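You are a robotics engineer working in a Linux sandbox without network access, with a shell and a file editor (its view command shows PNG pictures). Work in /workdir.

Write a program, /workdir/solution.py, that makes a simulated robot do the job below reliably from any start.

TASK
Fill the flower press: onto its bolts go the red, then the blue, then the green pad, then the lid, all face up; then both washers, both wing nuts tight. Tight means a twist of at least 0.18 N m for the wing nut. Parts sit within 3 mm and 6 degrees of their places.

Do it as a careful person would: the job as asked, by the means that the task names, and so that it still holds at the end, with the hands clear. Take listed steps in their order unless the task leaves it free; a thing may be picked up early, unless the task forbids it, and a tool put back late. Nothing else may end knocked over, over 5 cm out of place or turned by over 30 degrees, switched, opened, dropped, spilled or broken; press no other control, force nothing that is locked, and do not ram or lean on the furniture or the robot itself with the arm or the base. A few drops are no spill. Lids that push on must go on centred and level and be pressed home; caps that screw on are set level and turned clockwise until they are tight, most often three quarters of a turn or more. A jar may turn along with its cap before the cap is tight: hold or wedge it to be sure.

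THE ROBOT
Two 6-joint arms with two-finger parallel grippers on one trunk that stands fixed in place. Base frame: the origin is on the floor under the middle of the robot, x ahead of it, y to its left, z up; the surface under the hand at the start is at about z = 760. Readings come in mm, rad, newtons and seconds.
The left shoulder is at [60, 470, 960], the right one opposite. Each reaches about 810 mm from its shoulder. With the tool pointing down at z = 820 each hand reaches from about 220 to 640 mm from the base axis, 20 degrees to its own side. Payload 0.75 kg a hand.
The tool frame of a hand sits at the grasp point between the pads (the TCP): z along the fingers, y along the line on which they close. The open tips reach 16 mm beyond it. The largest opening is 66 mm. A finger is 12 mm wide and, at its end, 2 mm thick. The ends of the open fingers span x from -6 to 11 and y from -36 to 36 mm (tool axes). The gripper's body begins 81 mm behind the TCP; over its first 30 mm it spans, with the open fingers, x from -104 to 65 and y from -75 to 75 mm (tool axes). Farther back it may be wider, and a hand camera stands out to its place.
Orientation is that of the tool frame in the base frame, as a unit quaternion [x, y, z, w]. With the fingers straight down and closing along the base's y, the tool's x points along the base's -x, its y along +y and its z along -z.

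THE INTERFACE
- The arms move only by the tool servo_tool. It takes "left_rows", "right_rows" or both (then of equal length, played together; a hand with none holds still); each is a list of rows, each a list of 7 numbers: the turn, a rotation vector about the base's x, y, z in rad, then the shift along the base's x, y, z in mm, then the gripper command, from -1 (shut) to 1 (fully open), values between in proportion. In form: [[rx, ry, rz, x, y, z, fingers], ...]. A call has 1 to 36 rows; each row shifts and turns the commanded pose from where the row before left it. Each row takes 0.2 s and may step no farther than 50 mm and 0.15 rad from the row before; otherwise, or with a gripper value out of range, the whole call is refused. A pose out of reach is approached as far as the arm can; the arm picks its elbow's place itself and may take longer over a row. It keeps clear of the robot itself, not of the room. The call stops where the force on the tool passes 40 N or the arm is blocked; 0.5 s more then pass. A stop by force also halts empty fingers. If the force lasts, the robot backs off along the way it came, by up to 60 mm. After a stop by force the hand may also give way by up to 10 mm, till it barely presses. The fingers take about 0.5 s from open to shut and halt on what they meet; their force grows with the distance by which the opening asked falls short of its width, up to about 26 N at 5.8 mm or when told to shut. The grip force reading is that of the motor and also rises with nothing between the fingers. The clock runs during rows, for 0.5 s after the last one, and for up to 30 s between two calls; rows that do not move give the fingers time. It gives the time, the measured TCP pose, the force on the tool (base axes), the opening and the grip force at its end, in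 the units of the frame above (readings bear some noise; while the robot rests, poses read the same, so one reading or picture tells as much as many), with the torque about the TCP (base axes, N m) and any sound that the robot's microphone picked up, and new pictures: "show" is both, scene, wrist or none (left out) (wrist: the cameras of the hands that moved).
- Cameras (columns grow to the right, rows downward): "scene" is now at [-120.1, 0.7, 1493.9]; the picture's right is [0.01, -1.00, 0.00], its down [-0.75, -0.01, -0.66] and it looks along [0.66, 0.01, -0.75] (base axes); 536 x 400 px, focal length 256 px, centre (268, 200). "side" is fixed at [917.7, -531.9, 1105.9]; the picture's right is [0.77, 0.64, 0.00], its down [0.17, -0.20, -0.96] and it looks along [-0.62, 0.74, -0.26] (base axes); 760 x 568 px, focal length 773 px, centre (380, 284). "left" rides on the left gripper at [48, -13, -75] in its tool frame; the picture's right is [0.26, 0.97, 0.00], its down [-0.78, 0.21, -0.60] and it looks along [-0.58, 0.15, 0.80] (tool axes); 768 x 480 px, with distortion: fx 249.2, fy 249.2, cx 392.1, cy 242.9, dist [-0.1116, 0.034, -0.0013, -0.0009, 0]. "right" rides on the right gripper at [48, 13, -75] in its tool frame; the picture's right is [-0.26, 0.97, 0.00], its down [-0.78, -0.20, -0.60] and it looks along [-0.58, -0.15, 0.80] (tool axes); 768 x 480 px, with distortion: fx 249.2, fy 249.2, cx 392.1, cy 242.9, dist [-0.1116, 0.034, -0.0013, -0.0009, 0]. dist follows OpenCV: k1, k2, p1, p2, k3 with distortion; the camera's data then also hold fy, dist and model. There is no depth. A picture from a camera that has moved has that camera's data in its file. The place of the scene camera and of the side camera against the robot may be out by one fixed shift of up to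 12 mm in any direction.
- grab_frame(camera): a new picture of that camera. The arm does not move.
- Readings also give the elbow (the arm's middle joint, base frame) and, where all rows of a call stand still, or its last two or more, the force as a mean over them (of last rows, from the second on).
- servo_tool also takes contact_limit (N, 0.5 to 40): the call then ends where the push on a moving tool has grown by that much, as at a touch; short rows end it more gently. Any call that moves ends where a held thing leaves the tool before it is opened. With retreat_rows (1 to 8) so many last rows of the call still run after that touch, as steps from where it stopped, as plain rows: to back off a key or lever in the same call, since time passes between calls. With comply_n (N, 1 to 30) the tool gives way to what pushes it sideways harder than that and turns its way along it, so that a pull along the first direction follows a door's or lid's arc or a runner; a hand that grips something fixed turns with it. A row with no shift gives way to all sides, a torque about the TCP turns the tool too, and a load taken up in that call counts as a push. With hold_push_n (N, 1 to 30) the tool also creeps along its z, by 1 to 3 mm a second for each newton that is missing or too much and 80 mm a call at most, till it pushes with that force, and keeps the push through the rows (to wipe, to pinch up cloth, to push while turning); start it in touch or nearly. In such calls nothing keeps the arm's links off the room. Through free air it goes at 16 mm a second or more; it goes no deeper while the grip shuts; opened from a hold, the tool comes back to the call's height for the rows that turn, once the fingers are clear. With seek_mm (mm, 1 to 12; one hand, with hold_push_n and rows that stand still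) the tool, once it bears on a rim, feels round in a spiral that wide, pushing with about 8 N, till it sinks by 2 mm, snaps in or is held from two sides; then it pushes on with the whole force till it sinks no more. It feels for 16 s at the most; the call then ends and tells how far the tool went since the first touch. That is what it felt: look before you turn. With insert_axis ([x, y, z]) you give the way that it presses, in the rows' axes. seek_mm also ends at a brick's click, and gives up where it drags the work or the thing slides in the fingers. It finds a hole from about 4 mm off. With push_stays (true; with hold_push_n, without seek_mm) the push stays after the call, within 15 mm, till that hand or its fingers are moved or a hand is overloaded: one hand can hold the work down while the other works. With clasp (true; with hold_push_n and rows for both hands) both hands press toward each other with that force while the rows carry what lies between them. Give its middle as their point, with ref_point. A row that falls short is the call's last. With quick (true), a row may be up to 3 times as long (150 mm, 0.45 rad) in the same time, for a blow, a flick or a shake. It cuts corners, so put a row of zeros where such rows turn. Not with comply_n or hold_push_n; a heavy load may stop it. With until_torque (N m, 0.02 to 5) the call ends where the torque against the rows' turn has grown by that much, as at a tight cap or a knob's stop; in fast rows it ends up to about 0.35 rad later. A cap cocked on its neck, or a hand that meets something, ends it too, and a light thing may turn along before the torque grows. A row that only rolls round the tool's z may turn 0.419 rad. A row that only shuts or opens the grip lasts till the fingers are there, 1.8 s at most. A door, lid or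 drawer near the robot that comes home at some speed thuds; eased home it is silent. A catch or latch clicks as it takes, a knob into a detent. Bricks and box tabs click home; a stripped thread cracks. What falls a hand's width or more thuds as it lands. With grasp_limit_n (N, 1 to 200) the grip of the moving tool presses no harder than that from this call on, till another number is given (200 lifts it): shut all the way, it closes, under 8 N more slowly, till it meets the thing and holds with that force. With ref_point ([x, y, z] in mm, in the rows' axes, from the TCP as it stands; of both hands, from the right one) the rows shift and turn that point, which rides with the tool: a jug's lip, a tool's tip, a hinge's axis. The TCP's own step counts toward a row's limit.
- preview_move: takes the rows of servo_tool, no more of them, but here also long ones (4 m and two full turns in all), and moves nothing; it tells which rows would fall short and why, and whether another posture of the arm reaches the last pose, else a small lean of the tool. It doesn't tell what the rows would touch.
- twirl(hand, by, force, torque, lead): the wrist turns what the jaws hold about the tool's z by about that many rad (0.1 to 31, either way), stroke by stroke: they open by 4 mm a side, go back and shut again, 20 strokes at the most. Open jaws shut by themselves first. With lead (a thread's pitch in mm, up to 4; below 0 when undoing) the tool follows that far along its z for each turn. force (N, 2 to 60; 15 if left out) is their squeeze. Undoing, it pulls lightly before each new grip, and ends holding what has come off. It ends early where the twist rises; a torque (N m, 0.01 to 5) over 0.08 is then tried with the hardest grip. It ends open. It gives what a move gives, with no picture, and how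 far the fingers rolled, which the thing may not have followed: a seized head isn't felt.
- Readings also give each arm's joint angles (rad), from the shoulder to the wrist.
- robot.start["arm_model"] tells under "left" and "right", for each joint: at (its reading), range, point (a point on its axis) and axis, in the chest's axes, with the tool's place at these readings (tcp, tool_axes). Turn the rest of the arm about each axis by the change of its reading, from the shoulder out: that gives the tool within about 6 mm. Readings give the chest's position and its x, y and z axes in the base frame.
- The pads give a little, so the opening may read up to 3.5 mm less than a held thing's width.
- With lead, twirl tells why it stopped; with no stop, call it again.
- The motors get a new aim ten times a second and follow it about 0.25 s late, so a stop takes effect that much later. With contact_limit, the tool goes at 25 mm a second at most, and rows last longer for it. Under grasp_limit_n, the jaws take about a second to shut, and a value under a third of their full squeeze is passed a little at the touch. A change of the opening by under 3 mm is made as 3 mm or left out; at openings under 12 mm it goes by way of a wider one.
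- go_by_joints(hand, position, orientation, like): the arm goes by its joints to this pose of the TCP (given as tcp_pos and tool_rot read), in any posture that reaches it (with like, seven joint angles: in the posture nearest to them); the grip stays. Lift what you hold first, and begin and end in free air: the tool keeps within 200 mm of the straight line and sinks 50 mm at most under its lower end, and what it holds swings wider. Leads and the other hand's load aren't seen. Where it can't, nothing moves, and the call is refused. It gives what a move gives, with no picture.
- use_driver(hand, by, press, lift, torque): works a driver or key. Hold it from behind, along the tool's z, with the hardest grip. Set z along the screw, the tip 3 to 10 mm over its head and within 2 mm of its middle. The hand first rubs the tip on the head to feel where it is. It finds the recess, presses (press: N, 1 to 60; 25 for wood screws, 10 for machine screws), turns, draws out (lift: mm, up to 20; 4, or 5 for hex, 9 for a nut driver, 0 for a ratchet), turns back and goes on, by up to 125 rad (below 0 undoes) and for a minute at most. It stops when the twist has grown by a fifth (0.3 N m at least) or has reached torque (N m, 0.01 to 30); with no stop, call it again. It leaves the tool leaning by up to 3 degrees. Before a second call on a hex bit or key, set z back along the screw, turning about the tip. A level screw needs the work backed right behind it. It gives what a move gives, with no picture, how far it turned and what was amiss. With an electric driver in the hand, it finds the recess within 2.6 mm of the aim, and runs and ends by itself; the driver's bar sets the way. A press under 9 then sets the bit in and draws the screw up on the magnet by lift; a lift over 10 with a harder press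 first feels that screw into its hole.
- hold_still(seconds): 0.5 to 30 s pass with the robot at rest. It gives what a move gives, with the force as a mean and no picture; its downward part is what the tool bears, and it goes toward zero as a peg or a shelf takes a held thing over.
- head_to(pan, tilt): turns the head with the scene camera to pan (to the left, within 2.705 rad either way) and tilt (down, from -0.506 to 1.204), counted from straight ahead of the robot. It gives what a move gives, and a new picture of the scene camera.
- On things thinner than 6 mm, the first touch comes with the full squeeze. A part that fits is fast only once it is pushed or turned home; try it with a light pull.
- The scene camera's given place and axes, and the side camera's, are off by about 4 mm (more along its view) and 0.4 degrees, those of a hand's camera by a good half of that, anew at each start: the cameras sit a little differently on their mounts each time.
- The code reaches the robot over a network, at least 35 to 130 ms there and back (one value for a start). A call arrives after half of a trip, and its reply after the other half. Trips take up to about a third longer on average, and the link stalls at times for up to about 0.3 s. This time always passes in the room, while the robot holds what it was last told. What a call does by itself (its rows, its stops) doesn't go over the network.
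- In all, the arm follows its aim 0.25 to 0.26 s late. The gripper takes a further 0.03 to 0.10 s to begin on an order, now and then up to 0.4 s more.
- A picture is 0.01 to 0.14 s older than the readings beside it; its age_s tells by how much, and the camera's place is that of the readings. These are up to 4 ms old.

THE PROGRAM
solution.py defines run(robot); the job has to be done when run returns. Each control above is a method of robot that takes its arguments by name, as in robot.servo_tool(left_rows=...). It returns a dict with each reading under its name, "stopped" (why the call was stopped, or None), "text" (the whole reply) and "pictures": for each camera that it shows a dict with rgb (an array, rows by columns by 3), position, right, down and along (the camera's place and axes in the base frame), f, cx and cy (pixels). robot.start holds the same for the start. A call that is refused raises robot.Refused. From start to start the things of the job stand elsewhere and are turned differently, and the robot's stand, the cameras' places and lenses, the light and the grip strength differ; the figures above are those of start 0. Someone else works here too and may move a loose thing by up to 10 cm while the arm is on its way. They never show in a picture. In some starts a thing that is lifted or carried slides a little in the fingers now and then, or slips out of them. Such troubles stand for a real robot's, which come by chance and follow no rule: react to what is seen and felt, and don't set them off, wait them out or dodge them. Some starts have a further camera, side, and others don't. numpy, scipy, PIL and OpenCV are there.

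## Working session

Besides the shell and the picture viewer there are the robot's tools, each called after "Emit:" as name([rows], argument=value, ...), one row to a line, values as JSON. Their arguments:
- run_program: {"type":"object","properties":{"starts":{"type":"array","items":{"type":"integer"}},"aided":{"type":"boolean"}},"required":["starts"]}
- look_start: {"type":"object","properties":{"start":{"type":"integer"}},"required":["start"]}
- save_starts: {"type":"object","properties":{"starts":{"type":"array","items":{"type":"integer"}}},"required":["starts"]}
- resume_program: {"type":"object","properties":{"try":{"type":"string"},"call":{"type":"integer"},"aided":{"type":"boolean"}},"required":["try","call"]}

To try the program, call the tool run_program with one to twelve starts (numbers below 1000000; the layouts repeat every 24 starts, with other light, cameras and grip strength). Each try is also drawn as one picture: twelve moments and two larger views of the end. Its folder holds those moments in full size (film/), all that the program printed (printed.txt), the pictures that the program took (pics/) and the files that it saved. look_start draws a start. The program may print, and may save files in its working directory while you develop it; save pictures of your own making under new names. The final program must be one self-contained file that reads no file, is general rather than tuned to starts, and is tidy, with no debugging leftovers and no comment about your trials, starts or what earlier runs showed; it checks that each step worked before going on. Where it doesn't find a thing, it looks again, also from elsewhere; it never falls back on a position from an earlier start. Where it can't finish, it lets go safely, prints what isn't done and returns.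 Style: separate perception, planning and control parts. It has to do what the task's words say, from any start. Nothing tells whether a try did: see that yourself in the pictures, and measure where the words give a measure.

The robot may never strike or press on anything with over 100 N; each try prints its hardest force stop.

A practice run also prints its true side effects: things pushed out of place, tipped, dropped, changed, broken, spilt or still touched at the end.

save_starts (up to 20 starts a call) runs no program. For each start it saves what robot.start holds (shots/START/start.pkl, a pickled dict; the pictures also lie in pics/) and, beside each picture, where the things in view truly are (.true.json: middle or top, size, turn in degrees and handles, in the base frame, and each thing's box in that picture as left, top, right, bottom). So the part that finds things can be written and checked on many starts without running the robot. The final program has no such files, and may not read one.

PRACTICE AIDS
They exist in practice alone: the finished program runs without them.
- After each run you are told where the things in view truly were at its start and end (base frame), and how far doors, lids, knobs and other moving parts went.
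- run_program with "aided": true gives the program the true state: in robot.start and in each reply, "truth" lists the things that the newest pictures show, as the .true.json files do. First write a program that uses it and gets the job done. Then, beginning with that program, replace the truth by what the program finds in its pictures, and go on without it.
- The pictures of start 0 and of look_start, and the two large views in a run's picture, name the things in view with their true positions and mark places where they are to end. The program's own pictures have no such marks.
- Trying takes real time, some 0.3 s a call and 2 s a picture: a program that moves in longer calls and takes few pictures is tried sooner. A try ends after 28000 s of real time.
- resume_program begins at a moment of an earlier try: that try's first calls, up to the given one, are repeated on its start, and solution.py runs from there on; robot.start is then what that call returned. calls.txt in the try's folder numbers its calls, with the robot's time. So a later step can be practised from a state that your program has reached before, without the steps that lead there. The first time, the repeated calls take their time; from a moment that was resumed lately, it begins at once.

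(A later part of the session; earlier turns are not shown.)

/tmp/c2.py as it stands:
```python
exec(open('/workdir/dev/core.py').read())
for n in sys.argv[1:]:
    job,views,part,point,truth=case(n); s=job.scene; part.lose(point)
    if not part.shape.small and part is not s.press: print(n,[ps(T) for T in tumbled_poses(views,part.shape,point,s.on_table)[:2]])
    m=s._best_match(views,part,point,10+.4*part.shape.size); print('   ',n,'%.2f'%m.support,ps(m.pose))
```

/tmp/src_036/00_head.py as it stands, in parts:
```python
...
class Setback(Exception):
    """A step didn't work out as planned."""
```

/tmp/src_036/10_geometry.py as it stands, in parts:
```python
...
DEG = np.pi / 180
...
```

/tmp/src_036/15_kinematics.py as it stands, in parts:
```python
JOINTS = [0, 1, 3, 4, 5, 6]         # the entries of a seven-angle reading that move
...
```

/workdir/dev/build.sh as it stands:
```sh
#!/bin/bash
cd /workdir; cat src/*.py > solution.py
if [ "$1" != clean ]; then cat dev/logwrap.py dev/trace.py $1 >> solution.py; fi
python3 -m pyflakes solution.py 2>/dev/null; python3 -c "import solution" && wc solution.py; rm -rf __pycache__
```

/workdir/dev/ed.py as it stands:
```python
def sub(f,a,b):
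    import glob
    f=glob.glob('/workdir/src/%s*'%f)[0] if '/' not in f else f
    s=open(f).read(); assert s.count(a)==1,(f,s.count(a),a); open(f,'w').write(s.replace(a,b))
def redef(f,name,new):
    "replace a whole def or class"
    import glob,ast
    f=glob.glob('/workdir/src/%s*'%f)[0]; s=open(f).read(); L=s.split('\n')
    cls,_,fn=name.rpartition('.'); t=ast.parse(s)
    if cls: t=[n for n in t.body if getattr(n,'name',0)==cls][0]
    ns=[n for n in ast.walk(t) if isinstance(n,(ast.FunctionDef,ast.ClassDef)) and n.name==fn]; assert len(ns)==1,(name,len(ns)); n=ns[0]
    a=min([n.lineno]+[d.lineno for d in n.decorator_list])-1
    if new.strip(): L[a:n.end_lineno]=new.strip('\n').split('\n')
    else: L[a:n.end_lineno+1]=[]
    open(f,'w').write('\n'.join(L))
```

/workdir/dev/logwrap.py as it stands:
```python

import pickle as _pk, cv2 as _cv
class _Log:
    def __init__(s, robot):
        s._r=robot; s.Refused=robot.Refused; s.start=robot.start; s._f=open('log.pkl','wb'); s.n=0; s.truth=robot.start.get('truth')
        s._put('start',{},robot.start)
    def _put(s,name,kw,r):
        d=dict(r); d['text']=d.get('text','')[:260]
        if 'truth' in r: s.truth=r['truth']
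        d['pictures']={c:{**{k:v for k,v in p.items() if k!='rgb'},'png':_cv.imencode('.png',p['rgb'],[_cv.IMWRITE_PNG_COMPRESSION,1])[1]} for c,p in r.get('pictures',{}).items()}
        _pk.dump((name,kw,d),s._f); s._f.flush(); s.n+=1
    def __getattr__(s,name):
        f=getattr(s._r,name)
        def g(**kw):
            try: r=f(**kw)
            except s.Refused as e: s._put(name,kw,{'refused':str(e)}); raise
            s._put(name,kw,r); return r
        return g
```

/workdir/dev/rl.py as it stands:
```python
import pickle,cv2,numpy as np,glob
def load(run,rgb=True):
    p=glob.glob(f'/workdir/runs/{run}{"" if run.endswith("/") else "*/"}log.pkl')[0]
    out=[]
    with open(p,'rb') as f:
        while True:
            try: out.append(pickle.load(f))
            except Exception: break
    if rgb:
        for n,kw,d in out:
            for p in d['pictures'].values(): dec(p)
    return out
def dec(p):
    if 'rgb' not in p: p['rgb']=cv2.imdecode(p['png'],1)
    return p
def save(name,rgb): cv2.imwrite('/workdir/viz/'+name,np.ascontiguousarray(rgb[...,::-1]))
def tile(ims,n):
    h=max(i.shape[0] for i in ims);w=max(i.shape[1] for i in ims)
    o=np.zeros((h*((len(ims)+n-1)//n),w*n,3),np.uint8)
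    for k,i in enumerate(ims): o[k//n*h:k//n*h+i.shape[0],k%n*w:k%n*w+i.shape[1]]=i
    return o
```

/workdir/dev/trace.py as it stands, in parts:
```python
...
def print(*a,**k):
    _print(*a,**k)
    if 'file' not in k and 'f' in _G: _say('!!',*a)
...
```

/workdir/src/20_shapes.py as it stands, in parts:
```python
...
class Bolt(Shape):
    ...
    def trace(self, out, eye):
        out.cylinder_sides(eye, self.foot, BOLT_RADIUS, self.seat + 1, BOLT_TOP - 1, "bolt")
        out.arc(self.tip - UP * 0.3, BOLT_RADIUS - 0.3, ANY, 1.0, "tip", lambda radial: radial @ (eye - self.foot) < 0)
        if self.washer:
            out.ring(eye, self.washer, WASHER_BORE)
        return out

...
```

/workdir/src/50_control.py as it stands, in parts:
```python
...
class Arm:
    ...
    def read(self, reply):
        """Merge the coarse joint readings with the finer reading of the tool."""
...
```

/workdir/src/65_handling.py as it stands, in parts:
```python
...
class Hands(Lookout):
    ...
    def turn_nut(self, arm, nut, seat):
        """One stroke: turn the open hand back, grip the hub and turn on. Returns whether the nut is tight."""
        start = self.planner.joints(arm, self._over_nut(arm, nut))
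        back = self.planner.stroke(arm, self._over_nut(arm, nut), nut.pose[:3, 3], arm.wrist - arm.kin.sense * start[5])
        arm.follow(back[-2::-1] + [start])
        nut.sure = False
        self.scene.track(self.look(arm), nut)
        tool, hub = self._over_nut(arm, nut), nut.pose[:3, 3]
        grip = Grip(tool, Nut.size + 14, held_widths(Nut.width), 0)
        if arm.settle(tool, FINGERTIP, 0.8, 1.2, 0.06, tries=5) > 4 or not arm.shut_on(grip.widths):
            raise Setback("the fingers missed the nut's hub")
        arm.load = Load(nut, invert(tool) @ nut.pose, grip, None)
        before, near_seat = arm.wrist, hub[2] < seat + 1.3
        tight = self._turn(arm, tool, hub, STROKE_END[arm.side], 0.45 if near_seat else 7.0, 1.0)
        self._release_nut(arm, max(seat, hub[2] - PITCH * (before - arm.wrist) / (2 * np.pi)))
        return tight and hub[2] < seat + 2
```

```bash
cd /workdir && export OMP_NUM_THREADS=1 OPENBLAS_NUM_THREADS=1 && cat > /tmp/q.py <<'E'
exec(open('/workdir/dev/core.py').read())
import re
for s in sys.argv[1:]:
    L=load(s+'/',False); print('##',s)
    T=[l for l in open('runs/%s/trace.txt'%s) if '_turn ->' in l]
    for n,l in enumerate(T):
        if 'True' in l or n+1<len(T) and 'True' in T[n+1]:
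            e=int(l.split()[0]); h='left' if 'left_rows' in L[e][1] else 'right'; b=e
            while L[b][2].get(h+'_opening',99)<14: b-=1
            print(h,e,'True' in l,' '.join('%.0f:%.2f'%(L[i][2][h+'_joint angles'][6]/DEG,L[i][2][h+'_wrist_torque'][2]) for i in range(b+1,e+2)),l.split('twist')[1].strip())
E
python3 /tmp/q.py 037_start110 037_start105 037_start112 037_start117; grep "== tighten the left" -A14 runs/037_start110/trace.txt | cut -c1-170;  grep -B8 "the left hand is held up" runs/037_start105/trace.txt runs/037_start115/trace.txt -h | cut -c1-170
```

```text
## 037_start110
right 740 False -53:0.01 -30:0.04 -6:0.02 17:0.08 40:0.10 64:0.04 87:0.13 110:0.20 134:0.20 134:0.00 0.23 open 11.3 z 820.9 hub 820.5
right 750 True -46:0.08 -23:0.23 -0:0.30 23:0.40 23:0.07 0.35 open 11.3 z 820.6 hub 820.0
left 959 False 135:-0.05 106:0.04 74:0.02 51:0.03 28:0.06 5:0.06 -19:0.04 -42:0.10 -42:0.04 0.16 open 11.7 z 819.6 hub 820.5
left 977 True 142:0.00 119:0.09 96:0.04 72:0.16 49:0.13 26:0.25 3:0.28 -20:0.34 -43:0.35 -42:0.13 0.38 open 11.7 z 819.9 hub 820.0
right 1071 True -11:0.03 18:0.32 41:0.39 41:0.10 0.35 open 11.7 z 821.1 hub 820.4
## 037_start105
right 964 False -46:0.02 -24:0.06 -1:0.03 22:0.07 46:-0.03 69:0.13 93:0.18 117:0.19 132:0.25 133:0.02 0.17 open 11.2 z 820.6 hub 820.7
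right 974 True -44:0.06 -14:0.28 17:0.35 17:0.15 0.34 open 11.6 z 820.3 hub 820.2
left 1153 False 136:0.01 112:0.03 89:0.00 65:0.05 42:0.05 18:0.02 -5:0.03 -28:0.08 -44:0.04 -44:-0.08 0.18 open 11.9 z 820.5 hub 820.1
left 1169 True 142:0.00 120:0.04 96:0.12 73:0.15 50:0.19 27:0.25 3:0.26 -20:0.37 -20:0.10 0.33 open 11.6 z 820.2 hub 820.0
right 1218 True -6:0.03 17:0.12 39:0.39 62:0.48 62:0.22 0.35 open 11.9 z 820.0 hub 819.9
## 037_start112
right 785 False -48:0.03 -25:0.04 -1:0.04 22:0.10 46:0.11 70:0.13 93:0.15 117:0.17 133:0.18 133:-0.01 0.19 open 11.2 z 820.5 hub 820.1
right 797 True -42:0.17 -12:0.32 19:0.37 19:0.06 0.28 open 11.5 z 819.5 hub 819.9
left 964 False 135:-0.02 105:0.07 74:0.04 51:0.07 27:0.03 4:0.01 -19:0.06 -43:0.09 -43:-0.04 -0.03 open 11.8 z 819.4 hub 820.3
left 977 True 137:0.00 116:0.03 93:0.13 69:0.12 45:0.22 22:0.25 -1:0.30 -25:0.36 -25:0.15 0.14 open 11.5 z 819.2 hub 820.0
right 1237 True 82:0.65 0.91 open 14.4 z 821.4 hub 821.1
## 037_start117
right 791 False -45:0.03 -15:0.03 16:0.07 40:0.12 63:0.03 87:0.14 110:0.15 133:0.23 134:0.02 0.12 open 11.2 z 820.6 hub 820.1
right 801 True -40:0.18 -9:0.29 15:0.38 39:0.39 39:0.12 0.23 open 11.5 z 819.6 hub 820.0
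left 1069 False 138:0.00 115:0.00 91:0.03 67:0.05 43:0.01 20:0.08 -4:0.05 -28:0.03 -44:0.11 -44:-0.04 0.09 open 11.8 z 820.1 hub 820.0
left 1083 True 136:0.01 114:0.13 90:0.09 67:0.12 43:0.17 20:0.23 -3:0.30 -27:0.30 -43:0.34 -43:0.07 0.24 open 11.5 z 819.2 hub 820.0
right 1275 True 54:0.00 76:0.10 93:1.20 92:0.62 0.85 open 13.9 z 820.3 hub 820.4
 759  1582 == tighten the left wing nut cpu 181
 759  1582 pick right press (433.8 11.7 760.0 y89.4 t0.0) press c1.9 lean -30/-30 goal (457.3 22.6 759.8 y103.7 t0.2)
 765  1598  _follow -> press Press 0.87 n68 d[-0.14 -0.86 -0.54  0.01 -0.08 -0.19]
 768  1601  _follow -> press Press 0.78 n46 d[-0.11 -0.91 -0.74 -0.37 -0.37  0.1 ]
 780  1619 !! Setback in 'tighten the left wing nut': the right hand is held up
 782  1623 inspect press [433.77  11.1  812.99]
 783  1624  reset_aim -> right False
 787  1631  reset_aim -> right False
 793  1641  _accept -> press True 0.76 (434.4 10.6 760.0 y89.1 t1.1)
 793  1641 pick right press (434.4 10.6 760.0 y89.1 t1.1) press c2.0 lean -20/-20 goal (457.3 12.6 759.8 y103.7 t0.2)
 799  1655  _follow -> press Press 0.87 n61 d[0.08 0.29 0.18 0.04 0.09 0.02]
 802  1658  _follow -> press Press 0.92 n41 d[-0.26  0.05 -0.1  -0.14  0.2   0.1 ]
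 804  1662  _lower_around -> miss [-0.13  0.54 -0.6   0.11  0.15  0.12]
 805  1664  shut_on -> True 49.5
 809  1672 hold_press -> (456.0 14.9 760.0 y104.0 t0.0)
 501  1033 _accept -> wing nut False 0.00 None
 501  1033 inspect wing nut [391. 117. 767.]
 510  1064  _accept -> wing nut False 0.25 (388.6 94.8 768.6 y92.0 t95.0)
 547  1139 _accept -> wing nut False 0.00 None
 547  1139 _accept -> wing nut True 0.55 (506.8 114.6 766.5 y106.9 t91.1)
 547  1139 pick left wing nut (506.8 114.6 766.5 y106.9 t91.1) span_grips c6.0 lean -10/54 goal (351.0 220.8 769.0 y-60.0 t27.0)
 553  1167  _follow -> wing nut Nut 0.50 n42 d[-0.31  0.08  0.86  0.08 -0.34 -0.32]
 556  1170  _follow -> wing nut Nut 0.45 n50 d[ 0.29  0.14 -0.69  0.01 -0.3   0.51]
 563  1181 !! Setback in 'stand the wing nuts up': the left hand is held up
--
 296   596  _lower_around -> miss [-0.6  -0.38 -1.45  0.22  0.36 -0.21]
 297   598  shut_on -> True 6.7
 301   609 let_go (437.9 254.8 769.8 y92.9 t89.9)
 303   614 inspect washer [444.92 255.13 767.  ]
 313   631  _accept -> washer True 0.64 (438.1 255.8 770.0 y68.6 t90.0)
 313   631 pick left washer (438.1 255.8 770.0 y68.6 t90.0) span_grips c6.2 lean -15/48 goal (446.6 257.8 764.5 y-30.0 t27.0)
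 318   643  _follow -> washer Washer 0.72 n26 d[ 0.56 -0.01 -0.55  0.01  0.03  0.34]
 321   646  _follow -> washer Washer 0.71 n39 d[-0.08  0.08 -0.25  0.09  0.23  0.32]
 329   658 !! Setback in 'put the left washer on': the left hand is held up
```

```bash
cd /workdir && export OMP_NUM_THREADS=1 OPENBLAS_NUM_THREADS=1 && grep -H "_turn -> True" runs/0[23]*/trace.txt | awk '$NF>821.3' | cut -c1-140; echo; grep -c "_turn -> True" runs/0[23]*/trace.txt | awk -F: '{s+=$2} END {print s}'; grep -H "held up" runs/03*/trace.txt | cut -c1-120 | grep -v start107; cat > /tmp/q.py <<'E'
exec(open('/workdir/dev/core.py').read())
np.set_printoptions(precision=3)
for r,h,a,b in (('037_start115/','left',322,330),('037_start105/','left',557,564),('037_start110/','right',769,781)):
    L=load(r,False); print(r)
    for i in range(a,b):
        n,k,d=L[i]
        if h+'_joint angles' in d and n!='hold_still':
            r=np.array(k.get(h+'_rows',[[0]*7])); print(i,len(r),(r.sum(0)[3:6]).round(1),np.array(d[h+'_joint angles'])[JOINTS],np.array(d[h+'_tcp_pos']),d[h+'_force'],d[h+'_opening'])
E
python3 /tmp/q.py; cat src/45_planning.py
```

```text
74
runs/033_start29/trace.txt: 198   428 !! Setback in 'put the green pad on': the left hand is held up
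runs/033_start29/trace.txt: 341   764 !! Setback in 'put the green pad on': the left hand is held up
runs/034_start80/trace.txt: 406   804 !! Setback in 'stand the wing nuts up': the left hand is held up
runs/034_start80/trace.txt: 925  1855 !! Setback in 'tighten the left wing nut': the left hand is held up
runs/035_start118/trace.txt: 664  1312 !! Setback in 'stand the wing nuts up': the right hand is held up
runs/035_start118/trace.txt: 692  1365 !! Setback in 'stand the wing nuts up': the right hand is held up
runs/037_start105/trace.txt: 563  1181 !! Setback in 'stand the wing nuts up': the left hand is held up
runs/037_start110/trace.txt: 780  1619 !! Setback in 'tighten the left wing nut': the right hand is held up
runs/037_start115/trace.txt: 329   658 !! Setback in 'put the left washer on': the left hand is held up
037_start115/
322 4 [0. 0. 0.] [0.497 0.709 1.428 0.03  1.278 0.089] [444.6 255.2 796. ] [0.9, -0.2, -0.7] 30.0
323 5 [-0.3  0.1 -8.3] [0.499 0.724 1.436 0.024 1.258 0.089] [442.5 256.5 786.5] [-1.5, 0.7, -1.2] 30.0
324 5 [  0.4  -0.4 -11.6] [0.492 0.731 1.433 0.028 1.239 0.079] [446.5 256.7 783.1] [-3.7, 5.5, 8.2] 29.6
325 5 [-0.   0.1  0. ] [0.492 0.731 1.433 0.028 1.237 0.079] [447.  256.5 782.9] [-1.9, 4.2, 8.9] 29.6
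326 5 [-1.  -0.3 -2. ] [0.492 0.731 1.431 0.028 1.239 0.08 ] [447.  256.4 782.8] [-3.0, 4.6, 12.0] 29.6
327 5 [-1.  -0.3 -1.8] [0.492 0.733 1.429 0.028 1.243 0.082] [446.7 256.2 783. ] [-3.1, 4.2, 9.0] 29.6
328 5 [-0.8 -0.2 -1.8] [0.492 0.735 1.426 0.028 1.248 0.082] [447.  256.3 782.9] [-1.4, 4.2, 11.7] 29.6
329 5 [-0.7 -0.3 -1.6] [0.492 0.74  1.419 0.028 1.253 0.082] [447.2 256.  782.8] [-1.1, 5.7, 16.2] 29.2
037_start105/
557 5 [ 0.6 -0.6 -8.5] [0.597 1.134 0.588 0.195 1.471 0.885] [521.1 110.  791.6] [-3.8, 3.3, -0.3] 44.6
558 5 [  0.6  -1.  -11.9] [0.599 1.161 0.578 0.195 1.459 0.888] [521.1 109.2 779.4] [-4.5, 2.7, -0.2] 44.6
559 4 [ 0.  -0.4  0.5] [0.602 1.159 0.56  0.187 1.471 0.888] [523.  107.6 785.9] [-6.1, 4.5, 0.5] 44.6
560 4 [ 0.   0.3 -0.5] [0.6   1.161 0.572 0.197 1.459 0.89 ] [521.  107.3 781.1] [-3.8, 1.3, -0.5] 44.6
561 4 [ 0.1 -0.1 -0. ] [0.6   1.159 0.559 0.195 1.473 0.888] [522.1 106.7 786.3] [-5.5, 3.7, -0.9] 44.6
562 5 [-0.1  0.1  0. ] [0.6   1.159 0.559 0.195 1.473 0.89 ] [522.2 106.7 786.4] [-6.1, 4.0, 1.0] 44.6
563 5 [-0. -0.  0.] [0.6   1.159 0.553 0.195 1.477 0.89 ] [522.9 106.5 787.6] [-1.4, 0.9, 0.2] 44.6
037_start110/
769 5 [ 0.1 -0.1 -8.3] [0.674 0.717 1.497 0.653 0.723 1.792] [431.1 -71.5 792.7] [-0.8, -0.9, 0.4] 62.4
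770 5 [-0.   0.1 -0.1] [0.674 0.717 1.497 0.637 0.723 1.805] [431.5 -73.4 791.6] [-0.4, -1.1, 0.3] 62.4
771 4 [ 0.1 -0.1 -0. ] [0.674 0.717 1.497 0.637 0.723 1.805] [431.5 -73.3 791.6] [-0.6, -1.2, 0.3] 62.4
772 4 [-0.  0. -0.] [0.674 0.717 1.497 0.637 0.723 1.803] [431.4 -73.4 791.5] [-0.4, -0.2, 0.0] 62.4
773 4 [ 0. -0. -0.] [0.674 0.717 1.497 0.637 0.723 1.805] [431.1 -73.1 791.4] [-2.2, -1.4, -1.0] 62.4
774 4 [-0.   0.1 -0. ] [0.674 0.717 1.501 0.639 0.721 1.803] [430.5 -73.8 790.6] [-1.1, -1.2, 0.1] 62.4
775 7 [  0.    0.2 -11.9] [0.672 0.754 1.496 0.668 0.707 1.765] [429.9 -73.  775.3] [1.3, 0.3, -0.5] 62.4
776 4 [ 0.6  0.1 -0.1] [0.672 0.754 1.478 0.634 0.733 1.798] [430.3 -73.9 777.4] [-1.9, -2.4, -0.4] 62.4
777 5 [ 0.2 -0.4  0.1] [0.668 0.754 1.478 0.648 0.738 1.785] [430.2 -73.7 778.5] [-2.8, -2.2, 1.0] 62.4
778 4 [-0.1  0.1  0. ] [0.668 0.754 1.477 0.649 0.74  1.785] [430.3 -73.6 778.6] [-1.9, -0.9, 0.4] 62.4
779 4 [ 0. -0.  0.] [0.668 0.754 1.477 0.648 0.74  1.785] [430.3 -73.5 778.6] [-1.6, -2.0, 0.1] 62.4
780 4 [-0.  0.  0.] [0.668 0.754 1.477 0.648 0.74  1.789] [430.7 -73.4 778.7] [-3.1, -3.1, -0.8] 62.4


# ======================================================================================
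# Planning 1: ways to grip
# ======================================================================================

Goal = namedtuple("Goal", "pose cost")
SLAB_OPENING = 61
LYING_LEANS = *range(-35, 46, 5), 48, 51


class Grip(namedtuple("Grip", "tool opening widths cost bear", defaults=[0.0])):
    """The tool's pose, the opening beforehand, the range of openings that mean a good hold, what speaks against it,
    and how much farther down to aim so that the fingertips bear on the table."""

    def above(self, height):
        """A pose on the way in, with the part in the plane midway between the fingers."""
        return shifted(self.tool, unit(UP - self.tool[:3, 1] * self.tool[2, 1]) * height)


def hand_axes(azimuth, lean=0.0, roll=0.0):
    """Fingers down, then leaning toward the azimuth; the camera is on the far side from it, low if lean > 0."""
    return turn(UP * azimuth) @ turn(-Y_AXIS * lean) @ np.diag([-1.0, 1.0, -1.0]) @ turn(UP * roll)


def pinch(point, axes, floor):
    """The tool pose that has the point midway between the fingers and their lowest corner at the height `floor`."""
    depth = (point[2] - floor - FINGER_CUTS[0, 1] * abs(axes[2, 0])) / -axes[2, 2]
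    return pose(point + axes @ (UP * depth - FINGERTIP), axes)


def held_widths(width):
    return width - 4.0, width + 1.8


def width_grips(part, alongs, leans):
    """A slab across its width, if there is room with the fingertips past its lower face.
    With a slight lean the camera sees both holes."""
    T = part.pose if part.pose[2, 2] > 0 else part.shape.turned_over(part.pose)
    return [Grip(T @ pinch(part.shape.middle / 2 + X_AXIS * along, hand_axes(azimuth, lean * DEG), floor), SLAB_OPENING,
                 held_widths(SLAB_WIDTH), cost + ((lean - 15) / 25) ** 2 + ((abs(along) - alongs[0]) / 25) ** 2)
            for floor, cost in ((-4.5, 0), (1.2, 1), (4.5, 8)) for azimuth in (0, np.pi) for lean in leans for along in alongs]


def slab_grips(part):
    return width_grips(part, (0, -10, 10, -20, 20, -35, 35, -60, 60), range(-30, 41, 5))


def stacking_grips(part):
    """For a slab that is to go over the bolts: from a hand that leans far, it hides them."""
    return [grip._replace(cost=grip.cost + 5 * ramp(-grip.tool[2, 0], np.sin(30 * DEG), np.sin(38 * DEG)))
            for grip in slab_grips(part)]


def end_grips(part):
    """A slab near one end, to turn it over like a page."""
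    return [grip._replace(cost=grip.cost / 3) for grip in width_grips(part, (55, -55), range(-55, 56, 5))]


def edge_grips(part):
    """A slab that leans steeply, by the faces at its upper edge; the jaws may have to turn it into line."""
    shape, upper, grips = part.shape, np.sign(part.pose[2, 1]), []
    for along, askew, depth, azimuth, lean in itertools.product(range(-80, 81, 20), (0, -18, 18), (16, 8), (0, np.pi), (-25, 0, 25, 40)):
        frame = part.pose @ pose((along, upper * (SLAB_WIDTH - depth) / 2, shape.height / 2), turn(-X_AXIS * upper * (90 + askew) * DEG))
        grips.append(Grip(frame @ pinch(np.zeros(3), hand_axes(azimuth, lean * DEG), -depth / 2), round(shape.height + depth + 6),
                          (shape.height - 4, shape.height + 5), (along / 60) ** 2 + (askew / 18) ** 2 + (lean / 35) ** 2 + 32 / depth))
    return grips


def upright_grips(part):
    """A flat washer by its rim, or a standing nut by its hub."""
    is_nut = isinstance(part.shape, Nut)
    return [Grip(part.pose @ pinch(UP * 5.5, hand_axes(azimuth * DEG, lean * DEG), 2.0 if is_nut and not lean else 1.0),
                 round(part.shape.width + 15), held_widths(part.shape.width), (lean / 30) ** 2)
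            for azimuth in range(0, 360, 180 if is_nut else 15) for lean in (0, 10, 20, 28, 35, 42, -10, -20, -28, -35)]


def askew_grips(part):
    """A standing nut by its hub from another side, only to move it; the fingers turn its wings out of their way."""
    return [Grip(part.pose @ pinch(UP * 5.5, hand_axes((side + askew) * DEG, lean * DEG), 1.0), round(part.shape.size + 6),
                 (part.shape.width - 4, part.shape.width + 8), 1 + (lean / 30) ** 2 + (askew / 35) ** 2)
            for side in (0, 180) for askew in (-25, 25, -45, 45, -60, 60) for lean in LYING_LEANS]


def hub_grips(part):
    """Straight down, so that the wrist can turn the nut."""
    return [grip for grip in upright_grips(part) if not grip.cost]


def span_grips(part):
    """A lying part where it is widest, so that leaning the hand over sets it upright. A nut may have one wing down:
    the hand tilts a little to that side, and the low corners of the fingers go to the wings' tips."""
    shape, T, grips = part.shape, part.pose, []
    foot = np.append(apply(T, shape.waist)[:2], apply(T, shape.hull)[:, 2].min())
    level = unit(np.cross(UP, T[:3, 2]))
    roll = np.cross(level, T[:3, 0]) * np.sign(T[:3, 0] @ level) * isinstance(shape, Nut)
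    for azimuth, lean in itertools.product((-90, 90), LYING_LEANS):
        axes = turn(roll / 4) @ hand_axes(azimuth_of(level) + azimuth * DEG, lean * DEG)
        tips = (foot - unit(axes[:, 0] * [1, 1, 0]) * 5.3 * np.sin(2.5 * lean * DEG)
                + UP * (1.2 + np.abs(axes[2, :2]) @ [6, shape.size / 2]))
        grips.append(Grip(pose(tips - axes @ FINGERTIP, axes), round(shape.size + 10), held_widths(shape.size), (lean / 45) ** 2, 4.0))
    return grips


def axis_grips(part):
    """A lying part along its axis, only to bring it nearer; the fingers turn it into line."""
    shape, T = part.shape, part.pose
    length, low = shape.hull[:, 2].max(), apply(T, shape.hull)[:, 2].min()
    return [Grip(pinch(apply(T, UP * length / 2), hand_axes(azimuth_of(T[:3, 2]) + (side + askew) * DEG, lean * DEG), low + 1.2),
                 round(length + 24), (shape.height - 4, length + 8), (lean / 45) ** 2 + (askew / 20) ** 2)
            for side in (-90, 90) for askew in (0, -12, 12, -24, 24) for lean in LYING_LEANS]


def press_grips(part, bolt=None):
    """By the sides of the base, clear of the bolts and of a hand that works on the given one."""
    grips, skin = [], gripper(FULL_OPENING).skin
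    for along, azimuth, lean in itertools.product(range(-70, 71, 10), (0, np.pi), (-36, -30, -20, 20, 30, 38, 45)):
        tool = pinch(np.array([along, 0, 8.0]), hand_axes(azimuth, lean * DEG), 2.5)
        points = apply(tool, skin)
        body = points[skin[:, 2] < -60]
        gap = min(part.shape.gap(body).min(), Sweep().gap(points - bolt.foot).min() if bolt else np.inf)
        if gap > 5:
            grips.append(Grip(part.pose @ tool, SLAB_OPENING, (SLAB_WIDTH - 4, SLAB_WIDTH + 3),
                              ramp(gap, 15, 5) + (along / 120) ** 2))
    return grips


def hub_tool(hub, azimuth):
    """The pose of a hand that is to turn a nut whose underside is at the point `hub`."""
    return pinch(hub + UP * 5, hand_axes(azimuth), hub[2] + 2.5)
```

```bash
cd /workdir && export OMP_NUM_THREADS=1 OPENBLAS_NUM_THREADS=1 && cat > /tmp/e.py <<'E'
exec(open('/workdir/dev/ed.py').read())
sub('65','0.45 if near_seat else 7.0, 1.0)','0.45 if near_seat else 1.7, 1.0)')
sub('65','''        return tight and hub[2] < seat + 2''','''        if tight and hub[2] > seat + 2:
            raise Setback("the wing nut jams above its washer")
        return tight''')
E
python3 /tmp/e.py; C=$(ls runs/037_start{110,112,117,115}/case_{997,1035,1043,1103,1138,1094,1085}_win.pkl 2>/dev/null| sed -E 's#runs/(...)_start([0-9]+)/case_([0-9]+)_.*#\1_\2_\3#'); python3 /tmp/c2.py $C; dev/build.sh clean
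```

```text
    037_110_1043 0.55 (449.3 -71.0 820.8 y57.2 t1.0)
    037_110_997 0.56 (477.7 -57.5 820.2 y68.8 t0.6)
    037_112_1035 0.61 (444.1 -69.2 820.2 y58.2 t0.3)
    037_112_997 0.61 (450.2 -34.9 819.7 y62.8 t0.5)
    037_115_1085 0.59 (466.7 -37.4 821.4 y47.9 t1.1)
    037_115_1094 0.59 (466.9 -37.4 820.5 y47.6 t0.4)
    037_115_1103 0.27 (262.5 -127.2 769.0 y160.2 t74.3)
    037_117_1103 0.60 (435.6 -7.0 820.3 y36.2 t0.6)
    037_117_1138 0.56 (436.8 -57.5 819.7 y37.8 t0.5)
  2824  16695 141098 solution.py
```

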